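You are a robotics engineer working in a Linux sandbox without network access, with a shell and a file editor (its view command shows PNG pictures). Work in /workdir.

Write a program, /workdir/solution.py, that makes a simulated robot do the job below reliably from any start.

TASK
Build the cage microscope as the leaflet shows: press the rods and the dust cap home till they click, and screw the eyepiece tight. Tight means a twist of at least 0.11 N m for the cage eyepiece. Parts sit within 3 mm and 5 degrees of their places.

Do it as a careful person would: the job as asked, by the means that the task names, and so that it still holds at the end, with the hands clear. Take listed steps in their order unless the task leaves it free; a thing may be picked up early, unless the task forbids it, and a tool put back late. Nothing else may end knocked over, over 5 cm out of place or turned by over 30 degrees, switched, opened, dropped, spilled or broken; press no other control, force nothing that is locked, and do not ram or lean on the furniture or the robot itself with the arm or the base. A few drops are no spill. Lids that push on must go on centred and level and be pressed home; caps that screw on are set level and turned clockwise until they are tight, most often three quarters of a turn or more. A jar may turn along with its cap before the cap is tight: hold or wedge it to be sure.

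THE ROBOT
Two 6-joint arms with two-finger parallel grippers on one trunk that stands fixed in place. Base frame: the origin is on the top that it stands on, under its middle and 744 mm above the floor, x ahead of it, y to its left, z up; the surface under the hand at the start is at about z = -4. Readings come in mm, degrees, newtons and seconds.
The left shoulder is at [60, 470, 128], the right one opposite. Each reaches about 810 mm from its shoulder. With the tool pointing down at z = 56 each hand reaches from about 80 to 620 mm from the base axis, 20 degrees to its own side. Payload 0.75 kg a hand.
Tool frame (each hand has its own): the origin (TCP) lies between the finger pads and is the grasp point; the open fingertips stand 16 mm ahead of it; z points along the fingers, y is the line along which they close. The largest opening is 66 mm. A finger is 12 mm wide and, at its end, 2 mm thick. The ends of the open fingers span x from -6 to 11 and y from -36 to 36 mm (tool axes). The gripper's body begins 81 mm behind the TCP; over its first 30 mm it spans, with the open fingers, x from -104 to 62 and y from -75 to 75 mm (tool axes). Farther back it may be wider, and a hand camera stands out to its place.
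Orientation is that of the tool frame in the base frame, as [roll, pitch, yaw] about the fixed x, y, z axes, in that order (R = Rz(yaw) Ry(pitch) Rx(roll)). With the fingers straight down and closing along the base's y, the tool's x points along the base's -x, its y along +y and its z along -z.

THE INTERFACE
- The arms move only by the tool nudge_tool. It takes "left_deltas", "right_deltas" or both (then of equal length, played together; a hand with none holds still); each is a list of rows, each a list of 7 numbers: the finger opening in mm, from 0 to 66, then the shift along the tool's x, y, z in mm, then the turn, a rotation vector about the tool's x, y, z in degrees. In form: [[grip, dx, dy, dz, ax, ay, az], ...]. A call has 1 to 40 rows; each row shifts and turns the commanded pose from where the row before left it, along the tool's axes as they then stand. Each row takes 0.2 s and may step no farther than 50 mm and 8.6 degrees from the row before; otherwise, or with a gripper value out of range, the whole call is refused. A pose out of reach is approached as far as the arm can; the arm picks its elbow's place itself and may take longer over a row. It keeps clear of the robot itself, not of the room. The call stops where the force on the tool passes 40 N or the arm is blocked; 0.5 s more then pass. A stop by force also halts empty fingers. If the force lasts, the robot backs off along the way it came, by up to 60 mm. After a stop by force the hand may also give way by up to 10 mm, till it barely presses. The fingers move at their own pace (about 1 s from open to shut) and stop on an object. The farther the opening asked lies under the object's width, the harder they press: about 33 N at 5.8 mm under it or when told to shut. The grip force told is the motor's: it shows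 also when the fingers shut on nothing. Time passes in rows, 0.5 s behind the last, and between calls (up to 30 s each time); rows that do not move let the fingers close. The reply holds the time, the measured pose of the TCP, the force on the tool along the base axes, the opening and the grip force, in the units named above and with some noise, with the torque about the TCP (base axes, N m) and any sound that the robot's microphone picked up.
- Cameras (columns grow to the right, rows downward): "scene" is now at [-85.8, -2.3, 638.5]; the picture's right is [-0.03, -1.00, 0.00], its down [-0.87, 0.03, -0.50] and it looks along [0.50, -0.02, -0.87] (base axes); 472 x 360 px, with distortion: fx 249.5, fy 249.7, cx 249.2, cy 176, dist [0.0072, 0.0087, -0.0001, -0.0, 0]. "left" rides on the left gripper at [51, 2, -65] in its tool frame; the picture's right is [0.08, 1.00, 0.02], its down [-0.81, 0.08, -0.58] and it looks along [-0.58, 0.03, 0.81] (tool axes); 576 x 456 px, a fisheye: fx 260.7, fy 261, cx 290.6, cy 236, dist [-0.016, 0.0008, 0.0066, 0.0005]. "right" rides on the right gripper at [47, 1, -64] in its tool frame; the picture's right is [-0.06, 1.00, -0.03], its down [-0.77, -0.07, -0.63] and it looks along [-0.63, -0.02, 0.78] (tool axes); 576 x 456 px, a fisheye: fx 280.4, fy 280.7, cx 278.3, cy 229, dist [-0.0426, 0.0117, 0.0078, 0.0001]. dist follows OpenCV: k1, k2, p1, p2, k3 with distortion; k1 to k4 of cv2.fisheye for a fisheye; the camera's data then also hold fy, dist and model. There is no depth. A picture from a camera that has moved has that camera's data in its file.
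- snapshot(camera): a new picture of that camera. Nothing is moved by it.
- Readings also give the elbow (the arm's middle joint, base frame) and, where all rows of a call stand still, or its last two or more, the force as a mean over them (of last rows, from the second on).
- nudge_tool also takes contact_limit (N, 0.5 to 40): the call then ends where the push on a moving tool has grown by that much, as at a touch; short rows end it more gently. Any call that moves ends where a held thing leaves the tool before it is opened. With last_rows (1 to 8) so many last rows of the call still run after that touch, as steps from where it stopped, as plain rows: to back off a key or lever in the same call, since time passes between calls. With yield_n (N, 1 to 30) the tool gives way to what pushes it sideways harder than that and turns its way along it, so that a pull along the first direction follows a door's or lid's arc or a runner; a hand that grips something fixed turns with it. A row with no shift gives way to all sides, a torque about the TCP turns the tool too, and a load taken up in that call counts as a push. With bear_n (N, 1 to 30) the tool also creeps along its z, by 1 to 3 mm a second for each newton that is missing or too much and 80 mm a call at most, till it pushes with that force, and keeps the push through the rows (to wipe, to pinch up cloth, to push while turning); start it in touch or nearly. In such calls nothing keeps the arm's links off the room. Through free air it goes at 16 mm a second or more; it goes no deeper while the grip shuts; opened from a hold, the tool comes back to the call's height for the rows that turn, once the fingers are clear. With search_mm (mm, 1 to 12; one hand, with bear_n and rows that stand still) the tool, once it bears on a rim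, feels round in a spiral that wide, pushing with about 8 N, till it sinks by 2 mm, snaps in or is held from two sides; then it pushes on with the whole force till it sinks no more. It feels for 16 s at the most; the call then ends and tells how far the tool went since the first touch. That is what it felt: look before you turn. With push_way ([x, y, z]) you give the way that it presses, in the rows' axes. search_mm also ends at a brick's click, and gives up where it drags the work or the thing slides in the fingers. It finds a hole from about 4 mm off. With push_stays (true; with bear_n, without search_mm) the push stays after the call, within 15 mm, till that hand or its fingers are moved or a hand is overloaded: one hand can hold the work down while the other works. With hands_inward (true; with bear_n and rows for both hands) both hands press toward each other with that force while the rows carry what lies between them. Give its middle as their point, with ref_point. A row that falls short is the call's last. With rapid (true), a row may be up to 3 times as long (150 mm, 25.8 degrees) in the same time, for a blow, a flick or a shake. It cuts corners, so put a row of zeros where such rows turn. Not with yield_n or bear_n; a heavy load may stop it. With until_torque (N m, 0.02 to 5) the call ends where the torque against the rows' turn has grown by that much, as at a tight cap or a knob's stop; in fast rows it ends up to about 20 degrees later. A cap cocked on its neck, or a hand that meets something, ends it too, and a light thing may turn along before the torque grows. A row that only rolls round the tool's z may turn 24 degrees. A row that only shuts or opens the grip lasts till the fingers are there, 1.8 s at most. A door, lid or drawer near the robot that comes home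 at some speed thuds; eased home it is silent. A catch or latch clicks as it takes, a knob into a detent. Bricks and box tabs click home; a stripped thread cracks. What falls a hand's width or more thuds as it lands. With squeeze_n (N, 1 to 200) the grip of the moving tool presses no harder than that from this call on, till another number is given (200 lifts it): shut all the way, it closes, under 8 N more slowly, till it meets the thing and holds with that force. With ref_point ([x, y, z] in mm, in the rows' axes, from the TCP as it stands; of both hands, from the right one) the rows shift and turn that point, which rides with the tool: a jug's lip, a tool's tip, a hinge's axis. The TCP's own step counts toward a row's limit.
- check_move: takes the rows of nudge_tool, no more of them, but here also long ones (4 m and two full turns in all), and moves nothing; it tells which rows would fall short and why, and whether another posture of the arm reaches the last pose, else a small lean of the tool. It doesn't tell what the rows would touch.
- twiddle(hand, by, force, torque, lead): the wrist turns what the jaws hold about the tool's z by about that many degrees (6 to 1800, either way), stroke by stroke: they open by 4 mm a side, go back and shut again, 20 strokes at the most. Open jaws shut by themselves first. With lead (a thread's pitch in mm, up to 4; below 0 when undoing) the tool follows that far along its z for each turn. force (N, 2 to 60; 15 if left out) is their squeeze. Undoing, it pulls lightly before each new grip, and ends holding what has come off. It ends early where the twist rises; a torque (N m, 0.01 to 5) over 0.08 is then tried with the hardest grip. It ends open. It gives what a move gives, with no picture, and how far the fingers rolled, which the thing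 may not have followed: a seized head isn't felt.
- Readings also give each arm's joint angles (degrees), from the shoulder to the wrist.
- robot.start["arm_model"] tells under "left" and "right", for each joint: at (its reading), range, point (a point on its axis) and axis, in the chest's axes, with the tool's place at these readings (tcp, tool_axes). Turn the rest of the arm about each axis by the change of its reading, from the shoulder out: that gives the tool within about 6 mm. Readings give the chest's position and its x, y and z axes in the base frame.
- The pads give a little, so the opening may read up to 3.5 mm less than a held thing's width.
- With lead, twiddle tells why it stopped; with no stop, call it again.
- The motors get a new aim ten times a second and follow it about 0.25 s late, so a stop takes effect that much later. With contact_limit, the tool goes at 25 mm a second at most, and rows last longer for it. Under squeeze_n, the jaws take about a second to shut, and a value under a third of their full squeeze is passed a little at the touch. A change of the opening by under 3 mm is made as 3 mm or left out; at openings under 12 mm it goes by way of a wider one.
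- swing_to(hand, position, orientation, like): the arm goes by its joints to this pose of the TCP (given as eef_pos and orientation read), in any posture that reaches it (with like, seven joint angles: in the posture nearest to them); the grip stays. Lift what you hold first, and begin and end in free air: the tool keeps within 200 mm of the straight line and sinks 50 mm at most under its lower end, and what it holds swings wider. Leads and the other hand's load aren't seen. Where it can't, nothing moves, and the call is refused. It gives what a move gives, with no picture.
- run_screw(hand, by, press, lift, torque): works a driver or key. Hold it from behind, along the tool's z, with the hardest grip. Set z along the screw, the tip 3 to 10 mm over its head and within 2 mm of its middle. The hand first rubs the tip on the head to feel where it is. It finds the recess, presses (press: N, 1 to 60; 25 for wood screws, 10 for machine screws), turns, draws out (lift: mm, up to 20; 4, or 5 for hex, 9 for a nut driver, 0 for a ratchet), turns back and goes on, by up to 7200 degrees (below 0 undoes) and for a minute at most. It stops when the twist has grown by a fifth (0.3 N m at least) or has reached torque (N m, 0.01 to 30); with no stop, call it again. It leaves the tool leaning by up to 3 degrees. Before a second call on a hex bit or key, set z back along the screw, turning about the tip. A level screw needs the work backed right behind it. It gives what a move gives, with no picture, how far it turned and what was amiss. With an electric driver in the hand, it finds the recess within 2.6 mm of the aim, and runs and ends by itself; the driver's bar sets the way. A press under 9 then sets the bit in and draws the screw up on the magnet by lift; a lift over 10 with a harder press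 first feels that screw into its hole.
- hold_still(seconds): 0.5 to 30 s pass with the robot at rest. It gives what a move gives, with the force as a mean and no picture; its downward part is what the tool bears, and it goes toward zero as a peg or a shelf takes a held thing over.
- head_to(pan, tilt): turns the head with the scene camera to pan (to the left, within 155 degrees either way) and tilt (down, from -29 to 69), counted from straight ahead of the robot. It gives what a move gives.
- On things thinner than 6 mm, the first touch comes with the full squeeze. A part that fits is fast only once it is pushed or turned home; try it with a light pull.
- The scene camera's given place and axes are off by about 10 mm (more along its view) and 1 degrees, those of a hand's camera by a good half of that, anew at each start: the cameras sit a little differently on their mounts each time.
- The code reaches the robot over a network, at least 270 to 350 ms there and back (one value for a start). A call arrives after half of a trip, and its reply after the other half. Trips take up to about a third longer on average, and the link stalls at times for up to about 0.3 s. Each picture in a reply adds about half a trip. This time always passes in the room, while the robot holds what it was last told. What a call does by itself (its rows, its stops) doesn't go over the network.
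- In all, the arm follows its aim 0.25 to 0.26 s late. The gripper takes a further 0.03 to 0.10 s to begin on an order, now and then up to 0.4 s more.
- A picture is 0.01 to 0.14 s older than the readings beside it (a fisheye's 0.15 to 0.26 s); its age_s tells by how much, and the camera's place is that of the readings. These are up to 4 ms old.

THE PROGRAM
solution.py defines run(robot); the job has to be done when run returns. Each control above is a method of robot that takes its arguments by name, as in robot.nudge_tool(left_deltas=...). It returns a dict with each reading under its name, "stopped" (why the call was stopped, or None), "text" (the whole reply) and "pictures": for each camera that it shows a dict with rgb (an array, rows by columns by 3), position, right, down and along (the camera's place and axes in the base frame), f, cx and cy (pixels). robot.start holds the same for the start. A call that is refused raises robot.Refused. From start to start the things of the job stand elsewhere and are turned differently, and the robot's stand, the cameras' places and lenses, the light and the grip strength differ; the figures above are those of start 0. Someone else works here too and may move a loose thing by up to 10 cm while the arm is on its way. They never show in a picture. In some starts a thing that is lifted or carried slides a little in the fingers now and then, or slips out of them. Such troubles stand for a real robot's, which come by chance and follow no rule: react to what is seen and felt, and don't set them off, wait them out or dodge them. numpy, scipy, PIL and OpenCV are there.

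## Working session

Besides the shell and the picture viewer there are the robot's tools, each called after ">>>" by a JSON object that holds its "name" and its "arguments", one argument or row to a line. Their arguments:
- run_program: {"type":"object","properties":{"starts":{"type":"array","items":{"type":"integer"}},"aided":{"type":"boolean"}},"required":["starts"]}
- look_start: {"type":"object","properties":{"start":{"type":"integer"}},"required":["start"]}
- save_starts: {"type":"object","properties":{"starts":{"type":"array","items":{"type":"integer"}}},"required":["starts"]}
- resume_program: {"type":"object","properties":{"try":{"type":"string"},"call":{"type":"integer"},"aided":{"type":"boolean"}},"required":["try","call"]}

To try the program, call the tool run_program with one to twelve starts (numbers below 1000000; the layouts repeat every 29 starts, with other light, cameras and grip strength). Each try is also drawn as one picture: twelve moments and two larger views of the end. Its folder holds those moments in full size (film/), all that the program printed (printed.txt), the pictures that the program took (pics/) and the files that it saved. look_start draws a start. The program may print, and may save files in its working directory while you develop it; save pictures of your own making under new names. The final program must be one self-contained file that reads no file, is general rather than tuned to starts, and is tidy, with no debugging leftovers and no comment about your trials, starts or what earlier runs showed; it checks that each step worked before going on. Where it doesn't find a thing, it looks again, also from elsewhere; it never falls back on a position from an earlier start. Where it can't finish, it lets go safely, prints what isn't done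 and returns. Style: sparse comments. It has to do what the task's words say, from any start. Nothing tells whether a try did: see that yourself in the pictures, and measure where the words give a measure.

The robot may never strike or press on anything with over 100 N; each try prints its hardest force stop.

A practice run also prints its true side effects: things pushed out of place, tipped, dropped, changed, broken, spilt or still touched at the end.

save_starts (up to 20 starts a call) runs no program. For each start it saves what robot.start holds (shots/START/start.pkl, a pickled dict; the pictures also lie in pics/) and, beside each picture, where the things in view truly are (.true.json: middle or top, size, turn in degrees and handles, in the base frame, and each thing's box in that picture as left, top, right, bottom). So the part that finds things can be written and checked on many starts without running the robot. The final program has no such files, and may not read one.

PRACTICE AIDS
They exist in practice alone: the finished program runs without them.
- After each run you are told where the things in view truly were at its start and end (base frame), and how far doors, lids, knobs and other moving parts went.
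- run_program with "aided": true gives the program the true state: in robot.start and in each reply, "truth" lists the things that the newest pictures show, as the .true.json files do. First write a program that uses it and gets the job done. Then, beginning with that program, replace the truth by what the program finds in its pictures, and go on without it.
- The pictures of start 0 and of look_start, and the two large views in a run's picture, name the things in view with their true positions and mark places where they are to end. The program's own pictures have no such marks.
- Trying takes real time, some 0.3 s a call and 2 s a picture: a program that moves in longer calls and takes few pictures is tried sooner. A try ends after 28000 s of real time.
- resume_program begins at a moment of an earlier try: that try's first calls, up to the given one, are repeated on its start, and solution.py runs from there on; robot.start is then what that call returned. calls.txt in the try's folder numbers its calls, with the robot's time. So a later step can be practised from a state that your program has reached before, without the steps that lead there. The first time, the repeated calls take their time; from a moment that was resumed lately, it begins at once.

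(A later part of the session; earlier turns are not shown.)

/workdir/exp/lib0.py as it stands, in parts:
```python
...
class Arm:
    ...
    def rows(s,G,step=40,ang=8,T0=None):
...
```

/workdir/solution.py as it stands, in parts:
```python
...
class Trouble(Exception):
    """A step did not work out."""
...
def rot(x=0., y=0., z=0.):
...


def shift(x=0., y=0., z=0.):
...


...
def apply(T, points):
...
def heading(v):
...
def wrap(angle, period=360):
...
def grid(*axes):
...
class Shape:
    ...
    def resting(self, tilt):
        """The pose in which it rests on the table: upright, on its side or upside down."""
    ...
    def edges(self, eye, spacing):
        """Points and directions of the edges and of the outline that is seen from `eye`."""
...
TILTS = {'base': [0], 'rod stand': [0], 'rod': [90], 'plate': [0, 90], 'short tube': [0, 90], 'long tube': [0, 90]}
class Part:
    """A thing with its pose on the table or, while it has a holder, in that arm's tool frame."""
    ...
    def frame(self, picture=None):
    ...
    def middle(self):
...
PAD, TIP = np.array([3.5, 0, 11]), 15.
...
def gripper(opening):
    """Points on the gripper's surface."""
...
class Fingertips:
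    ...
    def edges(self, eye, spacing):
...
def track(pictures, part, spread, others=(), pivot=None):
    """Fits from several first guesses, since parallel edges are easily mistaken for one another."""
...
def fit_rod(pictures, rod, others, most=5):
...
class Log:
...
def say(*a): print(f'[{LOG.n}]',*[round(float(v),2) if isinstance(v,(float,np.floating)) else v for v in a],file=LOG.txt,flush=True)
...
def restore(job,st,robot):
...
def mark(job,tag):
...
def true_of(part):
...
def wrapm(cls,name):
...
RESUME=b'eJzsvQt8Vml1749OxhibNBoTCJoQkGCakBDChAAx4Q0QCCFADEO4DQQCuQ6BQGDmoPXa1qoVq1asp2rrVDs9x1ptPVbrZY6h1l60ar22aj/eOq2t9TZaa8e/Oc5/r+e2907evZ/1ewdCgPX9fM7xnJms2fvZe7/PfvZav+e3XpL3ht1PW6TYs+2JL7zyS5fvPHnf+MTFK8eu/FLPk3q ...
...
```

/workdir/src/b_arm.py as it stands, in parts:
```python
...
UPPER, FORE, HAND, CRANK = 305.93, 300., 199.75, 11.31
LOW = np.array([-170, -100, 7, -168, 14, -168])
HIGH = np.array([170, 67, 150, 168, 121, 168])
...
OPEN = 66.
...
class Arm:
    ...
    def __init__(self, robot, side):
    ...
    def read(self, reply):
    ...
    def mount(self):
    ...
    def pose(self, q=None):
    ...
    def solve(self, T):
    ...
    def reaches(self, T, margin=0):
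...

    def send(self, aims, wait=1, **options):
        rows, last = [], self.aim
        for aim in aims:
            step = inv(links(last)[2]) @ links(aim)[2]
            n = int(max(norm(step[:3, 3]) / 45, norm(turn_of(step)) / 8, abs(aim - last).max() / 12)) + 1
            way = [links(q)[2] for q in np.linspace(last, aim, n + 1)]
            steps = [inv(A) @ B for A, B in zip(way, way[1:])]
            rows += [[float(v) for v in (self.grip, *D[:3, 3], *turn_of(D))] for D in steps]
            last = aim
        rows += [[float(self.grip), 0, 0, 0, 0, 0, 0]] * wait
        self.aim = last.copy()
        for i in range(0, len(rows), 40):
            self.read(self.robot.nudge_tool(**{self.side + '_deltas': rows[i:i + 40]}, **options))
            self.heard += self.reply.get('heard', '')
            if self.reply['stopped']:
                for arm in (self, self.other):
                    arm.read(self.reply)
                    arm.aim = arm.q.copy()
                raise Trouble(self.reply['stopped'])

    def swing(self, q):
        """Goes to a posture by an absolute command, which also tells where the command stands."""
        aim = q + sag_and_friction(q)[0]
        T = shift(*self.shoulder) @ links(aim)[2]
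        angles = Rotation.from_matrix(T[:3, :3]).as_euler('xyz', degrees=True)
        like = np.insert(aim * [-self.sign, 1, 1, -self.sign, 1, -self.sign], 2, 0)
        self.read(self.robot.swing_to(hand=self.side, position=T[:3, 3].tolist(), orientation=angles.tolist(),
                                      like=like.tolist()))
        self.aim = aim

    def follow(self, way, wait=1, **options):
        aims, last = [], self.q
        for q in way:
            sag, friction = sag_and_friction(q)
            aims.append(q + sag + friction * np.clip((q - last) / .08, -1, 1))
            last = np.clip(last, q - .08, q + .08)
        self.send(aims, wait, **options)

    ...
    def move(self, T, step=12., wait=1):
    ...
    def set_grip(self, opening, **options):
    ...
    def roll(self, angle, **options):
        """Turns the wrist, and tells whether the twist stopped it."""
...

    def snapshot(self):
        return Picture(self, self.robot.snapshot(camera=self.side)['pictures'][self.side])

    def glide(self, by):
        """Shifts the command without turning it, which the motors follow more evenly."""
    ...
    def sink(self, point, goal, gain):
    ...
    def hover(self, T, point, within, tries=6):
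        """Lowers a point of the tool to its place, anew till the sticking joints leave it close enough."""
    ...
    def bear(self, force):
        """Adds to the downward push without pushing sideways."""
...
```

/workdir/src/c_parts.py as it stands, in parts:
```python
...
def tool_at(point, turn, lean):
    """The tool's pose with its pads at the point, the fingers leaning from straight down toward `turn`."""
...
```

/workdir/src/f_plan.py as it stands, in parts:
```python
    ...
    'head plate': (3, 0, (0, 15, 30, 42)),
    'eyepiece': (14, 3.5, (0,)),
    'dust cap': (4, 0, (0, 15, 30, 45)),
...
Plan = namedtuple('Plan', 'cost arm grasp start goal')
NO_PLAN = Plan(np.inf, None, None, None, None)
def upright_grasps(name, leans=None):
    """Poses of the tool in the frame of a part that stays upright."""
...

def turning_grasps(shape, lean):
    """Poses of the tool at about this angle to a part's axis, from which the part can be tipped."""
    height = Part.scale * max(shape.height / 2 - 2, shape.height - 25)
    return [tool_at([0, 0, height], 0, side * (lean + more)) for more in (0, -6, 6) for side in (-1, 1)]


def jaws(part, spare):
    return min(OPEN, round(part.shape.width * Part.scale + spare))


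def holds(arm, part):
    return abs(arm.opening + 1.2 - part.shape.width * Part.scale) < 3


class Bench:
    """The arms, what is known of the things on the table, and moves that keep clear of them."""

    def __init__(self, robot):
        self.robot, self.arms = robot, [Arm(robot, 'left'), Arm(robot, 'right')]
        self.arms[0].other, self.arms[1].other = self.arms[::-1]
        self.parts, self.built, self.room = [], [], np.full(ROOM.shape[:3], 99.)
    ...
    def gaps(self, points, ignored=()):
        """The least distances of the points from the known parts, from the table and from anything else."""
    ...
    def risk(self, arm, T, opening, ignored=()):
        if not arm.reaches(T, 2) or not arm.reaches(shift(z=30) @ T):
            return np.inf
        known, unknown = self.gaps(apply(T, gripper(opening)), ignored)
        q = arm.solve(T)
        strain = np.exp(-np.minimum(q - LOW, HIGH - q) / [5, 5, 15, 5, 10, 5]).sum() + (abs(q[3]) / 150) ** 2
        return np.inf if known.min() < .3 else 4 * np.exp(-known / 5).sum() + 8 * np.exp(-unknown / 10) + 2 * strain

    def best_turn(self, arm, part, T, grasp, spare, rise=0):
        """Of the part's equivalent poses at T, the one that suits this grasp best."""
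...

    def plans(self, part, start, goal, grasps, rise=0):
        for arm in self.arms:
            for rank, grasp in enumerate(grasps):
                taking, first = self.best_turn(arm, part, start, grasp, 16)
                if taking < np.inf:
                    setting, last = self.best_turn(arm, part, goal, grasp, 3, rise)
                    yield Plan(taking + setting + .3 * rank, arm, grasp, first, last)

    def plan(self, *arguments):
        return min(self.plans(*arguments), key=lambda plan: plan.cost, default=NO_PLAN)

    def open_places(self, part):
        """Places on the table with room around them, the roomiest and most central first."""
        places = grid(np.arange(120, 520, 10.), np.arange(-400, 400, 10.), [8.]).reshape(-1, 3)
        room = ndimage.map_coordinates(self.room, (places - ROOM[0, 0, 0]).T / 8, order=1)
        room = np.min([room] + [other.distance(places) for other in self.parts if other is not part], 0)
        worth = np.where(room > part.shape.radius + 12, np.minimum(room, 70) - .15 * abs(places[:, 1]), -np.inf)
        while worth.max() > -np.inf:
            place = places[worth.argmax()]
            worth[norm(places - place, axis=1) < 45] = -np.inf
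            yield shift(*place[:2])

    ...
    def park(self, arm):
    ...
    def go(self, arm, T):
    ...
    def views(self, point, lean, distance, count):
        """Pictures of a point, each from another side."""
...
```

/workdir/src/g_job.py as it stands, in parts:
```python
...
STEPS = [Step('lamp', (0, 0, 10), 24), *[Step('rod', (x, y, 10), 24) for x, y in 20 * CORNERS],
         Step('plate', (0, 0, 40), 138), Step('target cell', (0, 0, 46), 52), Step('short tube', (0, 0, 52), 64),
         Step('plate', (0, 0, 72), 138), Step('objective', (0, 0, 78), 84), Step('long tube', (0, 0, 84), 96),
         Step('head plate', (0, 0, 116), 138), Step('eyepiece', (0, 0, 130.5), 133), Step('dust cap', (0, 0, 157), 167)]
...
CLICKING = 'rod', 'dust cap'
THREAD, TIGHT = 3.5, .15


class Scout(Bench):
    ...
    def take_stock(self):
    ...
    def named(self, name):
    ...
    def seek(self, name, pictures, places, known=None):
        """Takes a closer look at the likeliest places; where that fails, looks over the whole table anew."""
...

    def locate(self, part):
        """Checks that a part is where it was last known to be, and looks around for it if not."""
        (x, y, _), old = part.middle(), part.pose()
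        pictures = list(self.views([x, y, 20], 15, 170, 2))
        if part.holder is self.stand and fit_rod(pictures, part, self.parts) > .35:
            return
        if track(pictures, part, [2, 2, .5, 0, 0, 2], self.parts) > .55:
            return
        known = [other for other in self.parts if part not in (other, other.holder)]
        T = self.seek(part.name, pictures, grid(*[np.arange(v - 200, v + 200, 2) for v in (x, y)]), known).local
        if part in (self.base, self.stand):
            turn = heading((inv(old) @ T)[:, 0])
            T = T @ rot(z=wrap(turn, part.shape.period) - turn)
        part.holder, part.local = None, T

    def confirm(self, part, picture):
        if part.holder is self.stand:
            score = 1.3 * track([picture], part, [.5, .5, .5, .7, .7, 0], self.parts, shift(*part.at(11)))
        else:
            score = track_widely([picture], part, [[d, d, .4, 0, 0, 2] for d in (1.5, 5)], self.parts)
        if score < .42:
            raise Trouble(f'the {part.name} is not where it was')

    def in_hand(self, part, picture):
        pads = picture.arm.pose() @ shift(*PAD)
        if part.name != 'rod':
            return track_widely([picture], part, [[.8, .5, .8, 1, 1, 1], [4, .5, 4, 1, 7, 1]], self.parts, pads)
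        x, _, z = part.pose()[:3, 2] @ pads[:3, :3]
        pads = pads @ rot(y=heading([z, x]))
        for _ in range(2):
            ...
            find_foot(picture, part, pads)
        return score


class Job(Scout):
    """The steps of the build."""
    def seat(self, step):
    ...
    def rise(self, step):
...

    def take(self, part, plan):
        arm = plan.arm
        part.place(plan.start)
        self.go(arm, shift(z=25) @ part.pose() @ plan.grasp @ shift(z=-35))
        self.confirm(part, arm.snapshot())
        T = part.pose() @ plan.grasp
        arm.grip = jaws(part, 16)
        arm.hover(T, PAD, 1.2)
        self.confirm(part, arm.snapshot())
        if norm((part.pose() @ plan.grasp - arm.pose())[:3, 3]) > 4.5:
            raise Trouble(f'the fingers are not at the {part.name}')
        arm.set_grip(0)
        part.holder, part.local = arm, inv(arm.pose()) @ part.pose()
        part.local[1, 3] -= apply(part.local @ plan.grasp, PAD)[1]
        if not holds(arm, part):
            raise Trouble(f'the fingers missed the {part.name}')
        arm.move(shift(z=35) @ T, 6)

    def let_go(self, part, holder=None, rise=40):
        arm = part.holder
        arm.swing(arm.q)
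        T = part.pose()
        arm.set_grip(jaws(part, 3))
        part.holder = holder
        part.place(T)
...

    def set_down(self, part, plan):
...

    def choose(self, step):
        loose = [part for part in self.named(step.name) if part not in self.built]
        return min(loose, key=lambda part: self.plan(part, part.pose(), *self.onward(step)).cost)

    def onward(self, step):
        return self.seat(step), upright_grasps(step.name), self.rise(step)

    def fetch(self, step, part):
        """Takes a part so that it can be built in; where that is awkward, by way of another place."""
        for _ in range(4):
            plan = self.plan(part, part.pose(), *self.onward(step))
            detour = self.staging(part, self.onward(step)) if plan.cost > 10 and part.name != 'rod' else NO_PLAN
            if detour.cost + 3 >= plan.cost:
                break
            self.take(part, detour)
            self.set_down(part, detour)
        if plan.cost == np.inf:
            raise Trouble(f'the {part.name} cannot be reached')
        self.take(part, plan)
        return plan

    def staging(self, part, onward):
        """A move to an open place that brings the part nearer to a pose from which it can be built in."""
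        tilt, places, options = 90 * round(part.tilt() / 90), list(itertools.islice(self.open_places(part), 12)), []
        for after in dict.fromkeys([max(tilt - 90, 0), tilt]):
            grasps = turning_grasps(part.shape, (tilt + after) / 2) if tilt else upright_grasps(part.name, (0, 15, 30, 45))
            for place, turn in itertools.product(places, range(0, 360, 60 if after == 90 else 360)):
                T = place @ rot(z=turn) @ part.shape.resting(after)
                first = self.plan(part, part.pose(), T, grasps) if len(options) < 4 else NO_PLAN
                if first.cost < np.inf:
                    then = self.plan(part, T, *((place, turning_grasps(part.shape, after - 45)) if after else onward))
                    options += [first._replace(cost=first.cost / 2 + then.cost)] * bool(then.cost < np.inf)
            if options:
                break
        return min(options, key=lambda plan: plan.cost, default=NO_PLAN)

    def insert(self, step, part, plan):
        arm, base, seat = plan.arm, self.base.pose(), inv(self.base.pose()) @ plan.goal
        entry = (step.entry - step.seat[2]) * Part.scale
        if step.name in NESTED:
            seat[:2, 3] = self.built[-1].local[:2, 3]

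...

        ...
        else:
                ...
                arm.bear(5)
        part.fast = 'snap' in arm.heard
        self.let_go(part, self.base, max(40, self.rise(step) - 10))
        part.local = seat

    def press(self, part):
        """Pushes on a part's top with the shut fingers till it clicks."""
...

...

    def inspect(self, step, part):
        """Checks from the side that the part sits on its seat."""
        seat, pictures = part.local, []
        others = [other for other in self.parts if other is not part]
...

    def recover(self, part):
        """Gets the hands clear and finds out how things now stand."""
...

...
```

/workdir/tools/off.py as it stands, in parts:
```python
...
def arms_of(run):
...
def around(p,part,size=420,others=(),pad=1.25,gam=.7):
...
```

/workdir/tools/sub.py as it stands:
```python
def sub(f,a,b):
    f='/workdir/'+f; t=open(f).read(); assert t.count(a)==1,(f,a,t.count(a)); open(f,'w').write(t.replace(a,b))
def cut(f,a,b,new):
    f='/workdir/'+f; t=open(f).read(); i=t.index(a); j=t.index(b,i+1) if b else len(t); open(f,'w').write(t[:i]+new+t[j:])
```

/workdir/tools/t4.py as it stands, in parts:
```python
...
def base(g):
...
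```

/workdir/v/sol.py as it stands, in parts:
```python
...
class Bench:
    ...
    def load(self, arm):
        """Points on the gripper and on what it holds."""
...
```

```bash
cd /workdir; grep -v "^left\|^chest\|^head" runs/024_start3/dev.txt | cut -c1-400
```

```text
[580] 120 -20.6 [-0.02, 0.01, 0.1] [0.81, 1.23, 0.0] 29.5 [([269.0, -130.0, 9.0], 89.0), ([269.0, -130.0, 150.0], 136.0)]
[580] time_s: 1392.3
right_eef_pos: [274.1, -137.8, 163.0]
right_orientation: [179.5, -2.2, -102.0]
right_contact_force: [0.3, 0.7, 0.8]
right_mean force: [0.81, 1.23, 0.0]
right_wrist_torque: [-0.02, 0.01, 0.1]
right_opening: 29.5
right_gripper_force: 31.5
right_joint angles: [57.4, 9.3, 0.0, 90.6, -0.3, 82.3, -20.6]
right_elbow: [117.9, -379.0, 413.9]
right joints allow a turn about the tool's z of: [190.0, -150.0]
[580] [{'name': 'cage eyepiece', 'centre': [269.0, -130.0, 150.0], 'size': [31.0, 31.0, 42.0], 'yaw': 136.0, 'tilt': 0, 'foot_top_z': [129.0, 171.0]}]
[581] 2 -18.6 [-0.02, 0.05, 0.11] [0.99, 1.28, 0.09] 29.5 [([269.0, -130.0, 9.0], 89.0), ([269.0, -130.0, 150.0], 134.0)]
[582] 2 -16.5 [0.02, 0.03, 0.13] [0.88, 1.11, 0.02] 29.5 [([269.0, -130.0, 9.0], 89.0), ([269.0, -130.0, 150.0], 132.0)]
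[583] 2 -14.6 [0.03, 0.07, 0.16] [0.94, 0.79, 0.17] 29.5 [([269.0, -130.0, 9.0], 89.0), ([269.0, -130.0, 150.0], 130.0)]
[584] 2 -12.5 [0.02, 0.03, 0.16] [0.83, 1.12, -0.17] 29.5 [([269.0, -130.0, 9.0], 89.0), ([269.0, -130.0, 150.0], 128.0)]
[585] 2 -10.7 [0.03, 0.04, 0.21] [0.89, 0.87, -0.01] 29.5 [([269.0, -130.0, 9.0], 89.0), ([269.0, -130.0, 150.0], 126.0)]
[586] 2 -8.2 [0.01, 0.06, 0.16] [1.61, 1.41, -0.22] 29.5 [([269.0, -130.0, 9.0], 89.0), ([269.0, -130.0, 150.0], 124.0)]
[587] 2 -6.9 [-0.04, -0.08, 0.21] [0.7, 0.85, 0.16] 29.5 [([269.0, -130.0, 9.0], 89.0), ([269.0, -130.0, 150.0], 122.0)]
[588] 2 -4.9 [0.0, -0.05, 0.22] [1.22, 0.38, -0.13] 29.5 [([269.0, -130.0, 9.0], 89.0), ([269.0, -130.0, 150.0], 120.0)]
[589] 2 -2.9 [-0.17, -0.02, 0.24] [1.42, 1.36, 0.05] 29.5 [([269.0, -130.0, 9.0], 89.0), ([269.0, -130.0, 150.0], 118.0)]
[590] 2 -0.9 [-0.07, -0.11, 0.23] [0.95, 0.46, 0.16] 29.5 [([269.0, -130.0, 9.0], 89.0), ([269.0, -130.0, 150.0], 116.0)]
[591] 2 1.0 [-0.04, -0.11, 0.29] [1.37, 0.68, -0.09] 29.5 [([269.0, -130.0, 9.0], 89.0), ([269.0, -130.0, 150.0], 114.0)]
[592] 2 2.9 [-0.06, -0.08, 0.27] [0.87, 0.36, 0.05] 29.5 [([269.0, -130.0, 9.0], 89.0), ([269.0, -130.0, 150.0], 112.0)]
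[593] 2 5.2 [-0.05, -0.07, 0.33] [0.94, 0.71, -0.19] 29.5 [([269.0, -130.0, 9.0], 89.0), ([269.0, -130.0, 150.0], 110.0)]
[594] 2 7.1 [-0.04, -0.07, 0.31] [0.91, 0.68, -0.11] 29.5 [([269.0, -130.0, 9.0], 89.0), ([269.0, -130.0, 150.0], 108.0)]
[595] 2 8.9 [-0.06, -0.11, 0.35] [0.9, 0.32, 0.0] 29.5 [([269.0, -130.0, 9.0], 89.0), ([269.0, -130.0, 150.0], 107.0)]
[596] 2 10.5 [-0.1, -0.08, 0.56] [1.66, 0.67, -0.01] 29.5 [([269.0, -130.0, 9.0], 89.0), ([269.0, -130.0, 150.0], 106.0)]
[597] 2 13.2 [-0.03, 0.11, 0.42] [1.71, 1.49, 0.01] 29.5 [([269.0, -130.0, 9.0], 89.0), ([269.0, -130.0, 150.0], 106.0)]
[598] 2 14.7 [0.0, -0.04, 0.47] [1.43, 0.5, 0.44] 29.9 [([269.0, -130.0, 9.0], 89.0), ([269.0, -130.0, 150.0], 106.0)]
[599] 2 17.0 [-0.04, -0.09, 0.43] [1.17, 0.43, -0.01] 29.9 [([269.0, -130.0, 9.0], 89.0), ([269.0, -130.0, 150.0], 106.0)]
[600] 2 18.9 [-0.12, 0.0, 0.37] [2.25, 0.86, 0.11] 29.9 [([269.0, -130.0, 9.0], 89.0), ([269.0, -130.0, 150.0], 106.0)]
[601] 2 21.1 [0.08, -0.15, 0.34] [-0.88, -2.39, -0.2] 29.9 [([269.0, -130.0, 9.0], 89.0), ([269.0, -130.0, 150.0], 107.0)]
[602] 2 23.5 [-0.13, -0.04, 0.21] [1.45, 1.31, 0.19] 29.5 [([269.0, -130.0, 9.0], 89.0), ([269.0, -130.0, 150.0], 107.0)]
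[603] -2 22.2 [-0.13, 0.0, -0.07] [1.09, 2.26, 0.11] 29.5 [([269.0, -130.0, 9.0], 89.0), ([269.0, -130.0, 150.0], 108.0)]
[604] -2 20.4 [0.09, -0.06, -0.11] [-0.29, -0.02, 0.17] 29.5 [([269.0, -130.0, 9.0], 89.0), ([269.0, -130.0, 150.0], 110.0)]
[605] -2 18.4 [-0.16, -0.01, -0.29] [0.51, 1.61, -0.04] 29.5 [([269.0, -130.0, 9.0], 89.0), ([269.0, -130.0, 150.0], 112.0)]
[606] -2 16.4 [-0.05, -0.09, -0.3] [-0.36, 0.78, 0.09] 29.5 [([269.0, -130.0, 9.0], 89.0), ([269.0, -130.0, 150.0], 114.0)]
[607] -2 14.8 [-0.03, 0.04, -0.27] [0.28, 2.14, 0.0] 29.5 [([269.0, -130.0, 9.0], 89.0), ([269.0, -130.0, 150.0], 115.0)]
[608] -2 12.8 [-0.07, 0.06, -0.28] [0.87, 2.02, 0.03] 29.5 [([269.0, -130.0, 9.0], 89.0), ([269.0, -130.0, 150.0], 117.0)]
[609] -2 11.0 [-0.04, 0.09, -0.28] [0.65, 1.92, 0.21] 29.5 [([269.0, -130.0, 9.0], 89.0), ([269.0, -130.0, 150.0], 119.0)]
[610] -2 8.7 [-0.06, 0.05, -0.26] [0.39, 2.41, 0.12] 29.5 [([269.0, -130.0, 9.0], 89.0), ([269.0, -130.0, 150.0], 121.0)]
[611] -2 6.7 [-0.11, 0.13, -0.28] [0.8, 2.9, 1.15] 29.5 [([269.0, -130.0, 9.0], 89.0), ([269.0, -130.0, 150.0], 123.0)]
[612] -2 4.7 [0.02, 0.08, -0.2] [0.84, 1.72, -0.12] 29.5 [([269.0, -130.0, 9.0], 89.0), ([269.0, -130.0, 150.0], 125.0)]
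[613] -2 2.7 [0.0, 0.07, -0.24] [0.59, 2.04, 0.01] 29.5 [([269.0, -130.0, 9.0], 89.0), ([269.0, -130.0, 150.0], 127.0)]
[614] -2 0.6 [-0.06, 0.12, -0.17] [0.46, 2.1, -0.2] 29.5 [([269.0, -130.0, 9.0], 89.0), ([269.0, -130.0, 150.0], 129.0)]
[615] -2 -1.1 [-0.11, 0.11, -0.16] [0.82, 2.47, 0.88] 29.5 [([269.0, -130.0, 9.0], 89.0), ([269.0, -130.0, 150.0], 131.0)]
[616] -2 -3.9 [-0.12, -0.01, -0.11] [0.99, 1.53, 0.59] 29.5 [([269.0, -130.0, 9.0], 89.0), ([269.0, -130.0, 150.0], 134.0)]
```

```bash
cd /workdir; python3 - <<'E'
import json,glob,numpy as np
out=[]
for s in range(40):
    d=json.load(open(glob.glob(f'/workdir/shots/{s}/pics/*scene*.true.json')[0]))
    th=d if isinstance(d,list) else d.get('things')
    b=[t for t in th if t['name']=='cage base'][0]; c=np.array(b.get('centre',b.get('middle')))
    out.append((round(min(np.hypot(c[0]-60,c[1]-470*k) for k in(1,-1))),s,c.tolist(),b['size'][0]))
print(sorted(out)[::-1][:14])
E
```

```text
[(574, 12, [413.0, 18.0, 5.0], 112.0), (538, 13, [321.0, 0.0, 10.0], 120.0), (536, 26, [322.0, -2.0, 4.0], 120.0), (523, 21, [312.0, 12.0, 4.0], 116.0), (513, 29, [292.0, -13.0, 9.0], 124.0), (513, 0, [292.0, -13.0, 9.0], 124.0), (510, 7, [298.0, 19.0, 9.0], 114.0), (509, 36, [297.0, 19.0, 9.0], 114.0), (506, 24, [272.0, -11.0, 2.0], 116.0), (505, 22, [274.0, -13.0, 9.0], 115.0), (504, 31, [280.0, 17.0, 7.0], 123.0), (504, 2, [280.0, 17.0, 7.0], 123.0), (495, 14, [319.0, 48.0, 10.0], 124.0), (493, 17, [338.0, -63.0, 4.0], 120.0)]
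```

```bash
cd /workdir/tools; python3 - <<'E'
from off import *
A=arms_of('../runs/020_start3'); a=A['right']
for x in (500,600,640,660,700,900):
    T=tool_at([x,-470,50],0,0); print(x,a.reaches(T,2),a.solve(T),norm((a.pose(a.solve(T))-T)[:3,3]))
print(a.robot.start['arm_model']['right'])
E
```

```text
500 True [ 0.   22.63 92.01  0.   65.36  0.  ] 8.038873388460929e-14
600 True [ 0.   42.79 56.93  0.   80.28  0.  ] 0.0
640 True [ 0.   56.79 30.41  0.   92.8   0.  ] 5.684341886080802e-14
660 False [  0.    66.65  11.31   0.   102.04   0.  ] 11.150880031134962
700 False [  0.    67.38  11.31   0.   101.31   0.  ] 50.32361903764005
900 False [ 0.   70.01 11.31  0.   98.68  0.  ] 247.3394841021797
{'at': [60.39, 14.88, 0.0, 62.52, -0.02, 103.91, 59.9], 'range': [[-175.0, 175.0], [-104.0, 70.0], [0.0, 0.0], [2.0, 178.0], [-175.0, 175.0], [-105.0, 126.0], [-175.0, 175.0]], 'point': [[60.0, -470.0, -48.0], [60.0, -470.0, 0.0], [60.0, -470.0, 0.0], [126.5, -353.0, 274.7], [222.9, -183.3, 318.3], [271.2, -98.5, 340.1], [270.0, -100.6, 235.4]], 'axis': [[0.0, 0.0, 1.0], [-0.8694, 0.4941, 0.0], [0.0, 0.0, 0.0], [-0.8694, 0.4941, 0.0], [0.4822, 0.8485, 0.2182], [-0.8694, 0.4942, -0.0004], [-0.0109, -0.02, -0.9997]], 'slides': [False, False, False, False, False, False, False], 'tcp': [269.1, -102.5, 140.4], 'tool_axes': [[-0.9999, -0.0075, 0.0103], [-0.0077, 0.9998, -0.0199], [-0.0101, -0.02, -0.9997]]}
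```

```bash
cd /workdir; python3 - <<'E'
import json,glob,numpy as np,cv2
d=json.load(open(glob.glob(f'/workdir/shots/12/pics/*scene*.true.json')[0]))
th=d if isinstance(d,list) else d.get('things')
for t in th: print(t['name'],t['centre'],t['yaw'])
im=cv2.imread(glob.glob('/workdir/shots/12/pics/*scene*.png')[0]); cv2.imwrite('/workdir/v/a.png',cv2.resize(im[60:280,80:420],None,fx=2.5,fy=2.5,interpolation=cv2.INTER_CUBIC))
E
```

```text
cage base [413.0, 18.0, 5.0] 90.0
lamp puck [509.0, -106.0, 8.0] -36.0
cage plate [147.0, -169.0, -1.0] 113.0
target cell [306.0, -5.0, 2.0] -115.0
short spacer tube [180.0, 166.0, 3.0] 138.0
cage plate [422.0, -232.0, -1.0] 86.0
objective cell [179.0, 44.0, 2.0] -150.0
long spacer tube [523.0, -283.0, 9.0] -156.0
head plate [491.0, 217.0, 2.0] 16.0
cage rod [318.0, 132.0, 57.0] 24.0
cage rod [360.0, 128.0, 57.0] -79.0
cage rod [399.0, 131.0, 57.0] 114.0
cage rod [441.0, 130.0, 57.0] 127.0
cage eyepiece [343.0, -218.0, 8.0] -54.0
dust cap [399.0, -85.0, 0.0] -130.0
rod stand [380.0, 130.0, 7.0] -90.0
```

View /workdir/v/a.png

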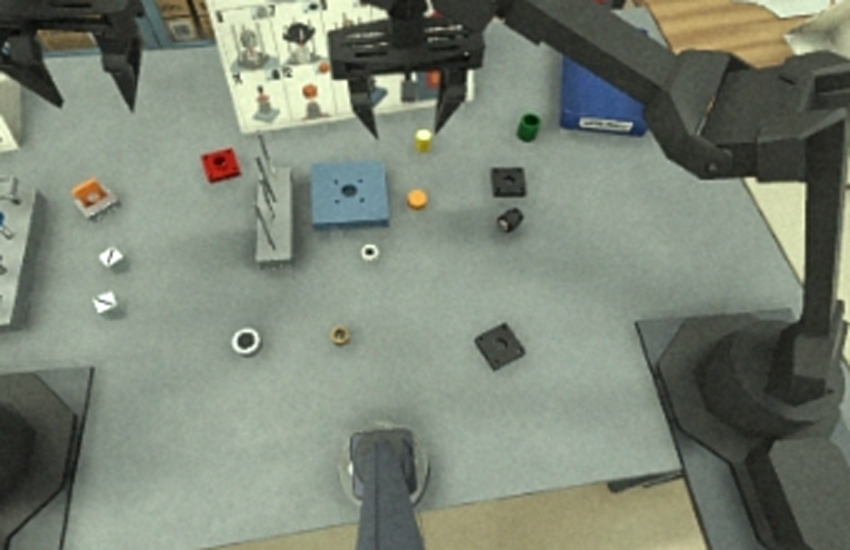

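```bash
cd /workdir/tools; cat > /tmp/ed.py <<'E'
from sub import *
b='src/b_arm.py'
sub(b,"LOW = np.array([-170, -100, 7,","LOW = np.array([-170, -100, 18,")
sub(b,"""    def send(self, aims""",'''    def command(self, control, aim, **arguments):
        try:
            self.read(control(**arguments))
        except self.robot.Refused as refusal:
            raise Trouble(refusal) from None
        self.aim, self.heard = aim.copy(), self.heard + self.reply.get('heard', '')
        if self.reply['stopped']:
            for arm in (self, self.other):
                arm.read(self.reply)
                arm.aim = arm.q.copy()
            raise Trouble(self.reply['stopped'])

    def send(self, aims''')
cut(b,"        self.aim = last.copy()\n","    def swing(","""        for i in range(0, len(rows), 40):
            self.command(self.robot.nudge_tool, last, **{self.side + '_deltas': rows[i:i + 40]}, **options)

""")
cut(b,"        self.read(self.robot.swing_to(","    def follow(","""        self.command(self.robot.swing_to, aim, hand=self.side, position=T[:3, 3].tolist(),
                     orientation=angles.tolist(), like=like.tolist())

""")
sub(b,"""    def snapshot(self):""",'''    def twist(self):
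        """Turns the wrist a little clockwise and tells the torque that this takes, friction included."""
        self.roll(2.5)
        return -self.pose()[:3, 2] @ self.reply[self.side + '_wrist_torque']

    def snapshot(self):''')
f='src/f_plan.py'
sub(f,"[5, 5, 15, 5, 10, 5]","[5, 5, 12, 5, 10, 5]")
sub(f,"'eyepiece': (14, 3.5, (0,)),","'eyepiece': (14, 0, (0, 15, 30, 45)),")
cut(f,"def turning_grasps","def jaws",'''def turning_grasps(shape, lean):
    """Poses of the tool at about this angle to a part's axis, from which the part can be tipped."""
    _, bottom, top = max(shape.solids, key=lambda solid: np.min(solid[0]))
    height, grasps = Part.scale * max((bottom + top) / 2, top - 50), []
    for more, side in itertools.product((0, -8, 8, 16), (-1, 1)):
        T = tool_at([0, 0, height], 0, side * (lean + more))
        points = apply(T, gripper(OPEN))
        beyond = max((side * points[:, 0]).max() + .5 - Part.scale * shape.width / 2, 0)
        under = max(1 - points[:, 2].min(), 0) if lean < 90 else 0
        over = max(points[:, 2].max() + 1 - Part.scale * shape.height, 0) if lean > 90 else 0
        grasps.append(shift(-side * beyond, 0, under - over) @ T)
    return grasps


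def pokes(height):
    """Poses of the tool with the fingers' ends at this height on a part's axis."""
    return [tool_at([0, 0, height * Part.scale], 0, lean) @ shift(z=PAD[2] - TIP) for lean in (0, 10, 20)]


''')
cut(f,"    def plans(self","    def open_places",'''    def plans(self, part, start, goal, grasps, rise=0):
        held = part.holder in self.arms and start is None
        for arm in [part.holder] if held else self.arms:
            for rank, grasp in enumerate([part.grasp] if held else grasps):
                first = part.pose() if start is None else start
                taking, first = (0, first) if held else self.best_turn(arm, part, first, grasp, 16)
                if taking < np.inf:
                    setting, last = (0, first) if goal is None else self.best_turn(arm, part, goal, grasp, 3, rise)
                    yield Plan(taking + setting + .3 * rank, arm, grasp, first, last)

    def plan(self, part, goal, grasps, rise=0, start=None):
        """The best arm and grasp to bring a part to the goal or, without one, just to get at it."""
        return min(self.plans(part, start, goal, grasps, rise), key=lambda plan: plan.cost, default=NO_PLAN)

''')
sub(f,"room > part.shape.radius + 12","room > max(part.shape.radius, part.shape.height / 2) + 12")
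g='src/g_job.py'
sub(g,"THREAD, TIGHT = 3.5, .15\n","THREAD = 3.5  # mm that the eyepiece sinks as it is screwed in\nTIGHT = .11  # N m\n")
cut(g,"    def locate(self","    def confirm(",'''    def locate(self, part, guesses=()):
        """Looks for a part where it was, then at the guessed places (holder and pose), then all around."""
        (x, y, _), old = part.middle(), part.pose()
        for part.holder, part.local in [*guesses, (part.holder, part.local)]:
            pictures = list(self.views(part.middle(), 15, 170, 2))
            if part.name == 'rod' and part.holder and fit_rod(pictures, part, self.parts) > .35:
                return
            if track(pictures, part, [2, 2, .5, 0, 0, 2], self.parts) > .55:
                return
        known = [other for other in self.parts if part not in (other, other.holder)]
        T = self.seek(part.name, pictures, grid(*[np.arange(v - 200, v + 200, 2) for v in (x, y)]), known).local
        if part in (self.base, self.stand):
            turn = heading((inv(old) @ T)[:, 0])
            T = T @ rot(z=wrap(turn, part.shape.period) - turn)
        part.holder, part.local = None, T

''')
sub(g,"""    def in_hand(self, part, picture):
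""","""    def in_hand(self, part, picture):
        if not holds(part.holder, part):
            raise Trouble(f'the {part.name} has slipped')
""")
cut(g,"    def take(self","    def let_go(",'''    def take(self, part, plan):
        arm = plan.arm
        if part.holder is arm:
            return
        part.place(plan.start)
        self.go(arm, shift(z=25) @ part.pose() @ plan.grasp @ shift(z=-35))
        self.confirm(part, arm.snapshot())
        T = part.pose() @ plan.grasp
        arm.grip = jaws(part, 16)
        arm.hover(T, PAD, 1.2)
        self.confirm(part, arm.snapshot())
        if norm((part.pose() @ plan.grasp - arm.pose())[:3, 3]) > 4.5:
            raise Trouble(f'the fingers are not at the {part.name}')
        if part.middle()[2] < 4:
            arm.glide(np.array([0, 0, -2.]))
        arm.set_grip(0)
        part.origin, part.grasp = (part.holder, part.local), plan.grasp
        part.holder, part.local = arm, inv(arm.pose()) @ part.pose()
        part.local[1, 3] -= apply(part.local @ plan.grasp, PAD)[1]
        if not holds(arm, part):
            raise Trouble(f'the fingers missed the {part.name}')
        arm.move(shift(z=35) @ T, 6)

''')
cut(g,"    def choose(self","    def insert(",'''    def choose(self, step):
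        loose = [part for part in self.named(step.name) if part not in self.built]
        return min(loose, key=lambda part: self.onward(step, part).cost)

    def onward(self, step, part, start=None):
        """The plan to build a part in straight from a pose."""
        upright = (part.pose() if start is None else start)[2, 2] > .7
        grasps = upright_grasps(part.name) if upright else turning_grasps(part.shape, 45)
        return self.plan(part, self.seat(step), grasps, self.rise(step), start)

    def fetch(self, step, part):
        """Takes a part so that it can be built in; where that is awkward, by way of another place."""
        for _ in range(4):
            plan = self.onward(step, part)
            detour = self.staging(step, part) if plan.cost > 12 else NO_PLAN
            if detour.cost + 3 >= plan.cost:
                break
            self.take(part, detour)
            self.set_down(part, detour)
        self.take(part, feasible(self.onward(step, part), part))

    def staging(self, step, part):
        """A move to an open place that brings the part nearer to a pose from which it can be built in."""
        tilt, places, options = 90 * round(part.tilt() / 90), list(itertools.islice(self.open_places(part), 12)), []
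        for after in sorted({max(tilt - 90, 0), tilt} & set(TILTS.get(part.name, [0, 90, 180]))):
            grasps = turning_grasps(part.shape, (tilt + after) / 2) if tilt else upright_grasps(part.name, (0, 15, 30, 45))
            for place, turn in itertools.product(places, range(0, 360, 60 if after == 90 else 360)):
                T = place @ rot(z=turn) @ part.shape.resting(after)
                first = self.plan(part, T, grasps) if len(options) < 4 else NO_PLAN
                if first.cost < np.inf:
                    then = self.onward(step, part, T).cost
                    if after and part.name != 'rod':
                        tipped = place @ rot(z=turn) @ part.shape.resting(after - 90)
                        then = min(then, 4 + self.plan(part, tipped, turning_grasps(part.shape, after - 45), 0, T).cost)
                    options += [first._replace(cost=first.cost / 2 + then)] * bool(then < np.inf)
            if options:
                break
        return min(options, key=lambda plan: plan.cost, default=NO_PLAN)

''')
sub(g,"""    def insert(self, step, part, plan):
""","""    def insert(self, step, part):
        plan = feasible(self.onward(step, part), part)
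""")
sub(g,"""        part.fast = 'snap' in arm.heard
        self.let_go(part, self.base""","""        part.fast = 'snap' in arm.heard
        if not holds(arm, part):
            raise Trouble(f'the {part.name} has slipped')
        self.let_go(part, self.base""")
cut(g,"    def press(self","    def inspect(",'''    def get_at(self, part, grasps, opening, rise=0):
        plan = feasible(self.plan(part, None, grasps), part)
        arm, T = plan.arm, plan.start @ plan.grasp
        self.go(arm, shift(z=30) @ T)
        arm.set_grip(opening)
        arm.hover(shift(z=rise) @ T, PAD, .7)
        return arm, T

    def draw_base_near(self):
        """Pulls the base by its bore, if a hand could not be held upright over the eyepiece."""
        def distance(by):
            return min(norm((self.base.middle() + by - arm.mount()[:3, 3])[:2]) for arm in self.arms)

        def cost(by):
            known, unknown = self.gaps(outline + by, [self.base])
            return max(distance(by), 520) + 30 * np.exp(-min(*known[:-1], unknown) / 4) + .1 * norm(by)

        home = self.base.middle()
        for _ in range(2):
            if distance(0) > 541:
                outline = apply(self.base.frame(), self.base.shape.edges(np.ones(3), 6)[:, :3])
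                ways = grid(*[np.arange(-45, 46, 3.)] * 2, [0]).reshape(-1, 3)
                by = min(ways[norm(self.base.middle() + ways - home, axis=1) < 45], key=cost)
                arm, T = self.get_at(self.base, pokes(17), 0)
                for way in (by + 8 * by / (norm(by) + 1), by, by + [0, 0, 40]):
                    arm.move(shift(*way) @ T, 3)
                arm.grip = OPEN
                self.locate(self.base)

    def press(self, part):
        """Pushes on a part's top with the shut fingers till it clicks."""
        arm, T = self.get_at(part, pokes(part.shape.height), 0, 5)
        arm.heard = ''
        arm.sink(PAD, apply(T, PAD) - [0, 0, 3], .25)
        for _ in range(14):
            if 'snap' not in arm.heard and arm.force[2] < 32 and (arm.pose() - T)[2, 3] > -5:
                arm.bear(5)
        part.fast = 'snap' in arm.heard or arm.force[2] >= 32
        arm.move(shift(z=30) @ T, 5)
        arm.grip = OPEN

    def screw(self, part):
        """Turns the eyepiece clockwise, stroke by stroke, and in small steps once the twist rises."""
        grasp = shift(x=-PAD[0]) @ upright_grasps(part.name)[0]
        arm, T = self.get_at(part, [grasp], jaws(part, 8))
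        arm.swing(arm.q)
        arm.roll(-160 - arm.q[5])
        idle = np.median([arm.twist() for _ in range(5)])
        for _ in range(9):
            arm.roll(-150 - arm.q[5])
            arm.set_grip(0)
            if not holds(arm, part):
                raise Trouble(f'the fingers missed the {part.name}')
            if arm.roll(280, until_torque=.1):
                arm.swing(arm.q)
                twists = [0, 0]
                while len(twists) < 14 and not part.fast:
                    twists.append(arm.twist() - idle)
                    part.fast = min(twists[-2:]) > 1.6 * TIGHT
            arm.set_grip(jaws(part, 8))
            if part.fast:
                part.seat = shift(z=-THREAD * Part.scale) @ part.seat
                break
        arm.move(shift(z=30) @ arm.pose(), 5)
        arm.grip = OPEN

''')
sub(g,"""        part.local = seat

    def get_at""","""        part.local = part.seat = seat

    def get_at""")
sub(g,"    def inspect(self, step, part):","    def inspect(self, part):")
sub(g,"seat, pictures = part.local, []","seat, pictures = part.seat, []")
cut(g,"    def recover(self",None,'''    def recover(self, step, part):
        """Gets the hands clear and finds out how things now stand."""
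        guesses = []
        for arm in self.arms:
            if part.holder is arm and not holds(arm, part):
                guesses = [part.origin, (self.base, part.seat)]
                part.holder, part.local = None, shift(*part.middle()[:2]) @ part.shape.resting(90 * (part.name == 'rod'))
            if arm.grip < OPEN:
                if part.holder is not arm:
                    arm.set_grip(max(arm.grip, arm.opening + 5))
                arm.move(shift(z=50) @ arm.pose(), 5)
                arm.grip = 0 if part.holder is arm else OPEN
        self.locate(self.base)
        if step.name == 'rod':
            self.locate(self.stand)
        if part.holder not in (*self.arms, self.base):
            self.locate(part, guesses)

    def build_in(self, step, part):
        if part.holder is not self.base:
            self.fetch(step, part)
            self.insert(step, part)
        if step.name == 'eyepiece' and not part.fast:
            self.screw(part)
        if step.name in CLICKING and not part.fast:
            self.press(part)
        if step.name in ('eyepiece', *CLICKING) and not part.fast:
            raise Trouble(f'the {part.name} is not fast')
        self.inspect(part)
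        self.built.append(part)

    def carry_out(self, step):
        part = self.choose(step)
        part.seat = shift(*Part.scale * np.array(step.seat))
        for attempt in range(TRIES):
            try:
                if attempt:
                    self.recover(step, part)
                return self.build_in(step, part)
            except Trouble:
                if attempt == TRIES - 1:
                    raise

    def clear_hands(self):
        """Lays down what is still held, and parks the arms."""
        for part in self.parts:
            if part.holder in self.arms:
                arm = part.holder
                poses = [place @ rot(z=turn) @ shift(*-part.middle()) @ arm.pose()
                         for place in itertools.islice(self.open_places(part), 12) for turn in range(0, 360, 30)]
                poses = [shift(z=-apply(T, self.load(arm))[:, 2].min()) @ T for T in poses]
                T = min(poses, key=lambda T: self.risk(arm, shift(z=15) @ T, OPEN))
                self.go(arm, shift(z=15) @ T)
                arm.move(T, 3)
                self.let_go(part)
        for arm in self.arms:
            self.park(arm)


def run(robot):
    job = Job(robot)
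    try:
        job.take_stock()
        job.draw_base_near()
        for step in STEPS:
            job.carry_out(step)
        print('The microscope is built.')
    except Trouble as trouble:
        print(f'Stopped: {trouble}. Not built in:', ', '.join(step.name for step in STEPS[len(job.built):]))
    try:
        job.clear_hands()
    except Trouble as trouble:
        print(f'The hands are not clear: {trouble}.')
''')
sub(g,"TIGHT = .11  # N m\n","TIGHT = .11  # N m\nTRIES = 6\n")
sub(f,"def jaws(part","""def feasible(plan, part):
    if plan.cost == np.inf:
        raise Trouble(f'the {part.name} cannot be reached')
    return plan


def jaws(part""")
E
PYTHONPATH=. python3 /tmp/ed.py
cd /workdir; cat > exp/e8.py <<'E'
def tr(name='cage eyepiece'):
    return [(t['centre'],t['yaw']) for t in LOG.last.get('truth',[]) if t['name'] in(name,'cage base')]
@wrapm(Arm,'roll')
def _(old,arm,a,**k):
    try: return old(arm,a,**k)
    finally: say('  roll',round(a),arm.q[5],(inv(JOB.base.pose())@arm.pose())[:3,3],arm.reply[arm.side+'_wrist_torque'],arm.force,tr())
def _init(s,*a): Exception.__init__(s,*a); say('TROUBLE',str(a[0])[:100],'<',' '.join(f.name for f in traceback.extract_stack()[-9:-1] if f.name not in('<lambda>','_')))
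Trouble.__init__=_init
@wrapm(Job,'carry_out')
def _(old,job,step):
    i=STEPS.index(step)
    if i<len(job.built): return
    mark(job,i); old(job,step); part=job.built[-1]; say('done',part.name,part.local[:3,3]/Part.scale,part.fast,true_of(part),true_of(job.base))
@wrapm(Job,'take_stock')
def _(old,job):
    if 'FROM' not in globals(): old(job); mark(job,'stock')
@wrapm(None,'tumbled')
def _(old,pictures,name,place,*a):
    r=old(pictures,name,place,*a); say('  tumbled',name,[p.n for p in pictures],r[0],r[1].middle().round(),round(r[1].tilt())); return r
@wrapm(None,'fit_rod')
def _(old,pictures,rod,*a):
    r=old(pictures,rod,*a); say('fit_rod',[p.n for p in pictures],r,rod.middle().round(),rod.tilt()); return r
@wrapm(Job,'__init__')
def _(old,job,robot):
    global JOB
    JOB=job
    if 'RESUME' in globals():
        n,st=pickle.loads(zlib.decompress(base64.b64decode(RESUME))); restore(job,st,robot); robot.n=n
    else: old(job,robot)
@wrapm(None,'run')
def _(old,robot):
    try: old(Log(robot)); say('END',len(JOB.built),'real',round(time.time()-LOG.t0))
    except Exception: say('CRASH',traceback.format_exc())
E
python3 tools/build.py dev e8 /workdir/runs/020_start3@12; python3 -m pyflakes solution.py | head
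```

```text
resume at call 579
python3.13: No module named pyflakes
```

>>> {"name": "resume_program", "arguments": {
  "try": "020_start3",
  "call": 579,
  "aided": true
}}

```text
start 3: the program ran to its end; ended at 1473 s after 173 calls; force stops 0; side effects: none; picture: runs/025_start3/film.png
truly, at the start (base frame, mm): cage base middle [269.0, -130.0, 9.0], turned 89.0 degrees; lamp puck middle [173.0, -29.0, 12.0], turned -124.0 degrees; cage plate middle [374.0, -23.0, 3.0], turned -94.0 degrees; target cell middle [437.0, 172.0, 6.0], turned -100.0 degrees; short spacer tube middle [357.0, -232.0, 7.0], turned 175.0 degrees; cage plate middle [194.0, -258.0, 3.0], turned -100.0 degrees; objective cell middle [127.0, -183.0, 6.0], turned -92.0 degrees; long spacer tube middle [462.0, -119.0, 13.0], turned 57.0 degrees; head plate middle [224.0, -349.0, 6.0], turned 12.0 degrees; cage rod middle [266.0, 128.0, 67.0], turned -107.0 degrees; cage rod middle [306.0, 105.0, 68.0], turned -122.0 degrees; cage rod middle [347.0, 79.0, 68.0], turned -96.0 degrees; cage rod middle [385.0, 55.0, 68.0], turned -122.0 degrees; cage eyepiece middle [402.0, -140.0, 12.0], turned -163.0 degrees; dust cap middle [180.0, 106.0, 4.0], turned -174.0 degrees; rod stand middle [326.0, 90.0, 11.0], turned -122.0 degrees
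truly, at the end (base frame, mm): cage base middle [269.0, -130.0, 9.0], turned 89.0 degrees; lamp puck middle [269.0, -130.0, 23.0], turned -19.0 degrees; cage plate middle [269.0, -130.0, 78.0], turned 0.0 degrees; short spacer tube middle [268.0, -129.0, 61.0], turned -141.0 degrees; cage plate middle [269.0, -130.0, 45.0], turned -90.0 degrees; long spacer tube middle [270.0, -130.0, 101.0], turned -137.0 degrees; head plate middle [269.0, -130.0, 126.0], turned -1.0 degrees; cage rod middle [290.0, -151.0, 74.0], turned -30.0 degrees; cage rod middle [249.0, -109.0, 74.0], turned -134.0 degrees; cage rod middle [248.0, -151.0, 74.0], turned -31.0 degrees; cage eyepiece middle [269.0, -130.0, 150.0], turned 146.0 degrees; dust cap middle [269.0, -130.0, 167.0], turned 170.0 degrees; steering mirror middle [283.0, 398.0, 43.0], turned -92.0 degrees; expander lens middle [340.0, 396.0, 43.0], turned -92.0 degrees; cube platform middle [400.0, 393.0, 31.0], turned -92.0 degrees; phase plate holder middle [221.0, 400.0, 30.0], turned -92.0 degrees
The microscope is built.
```

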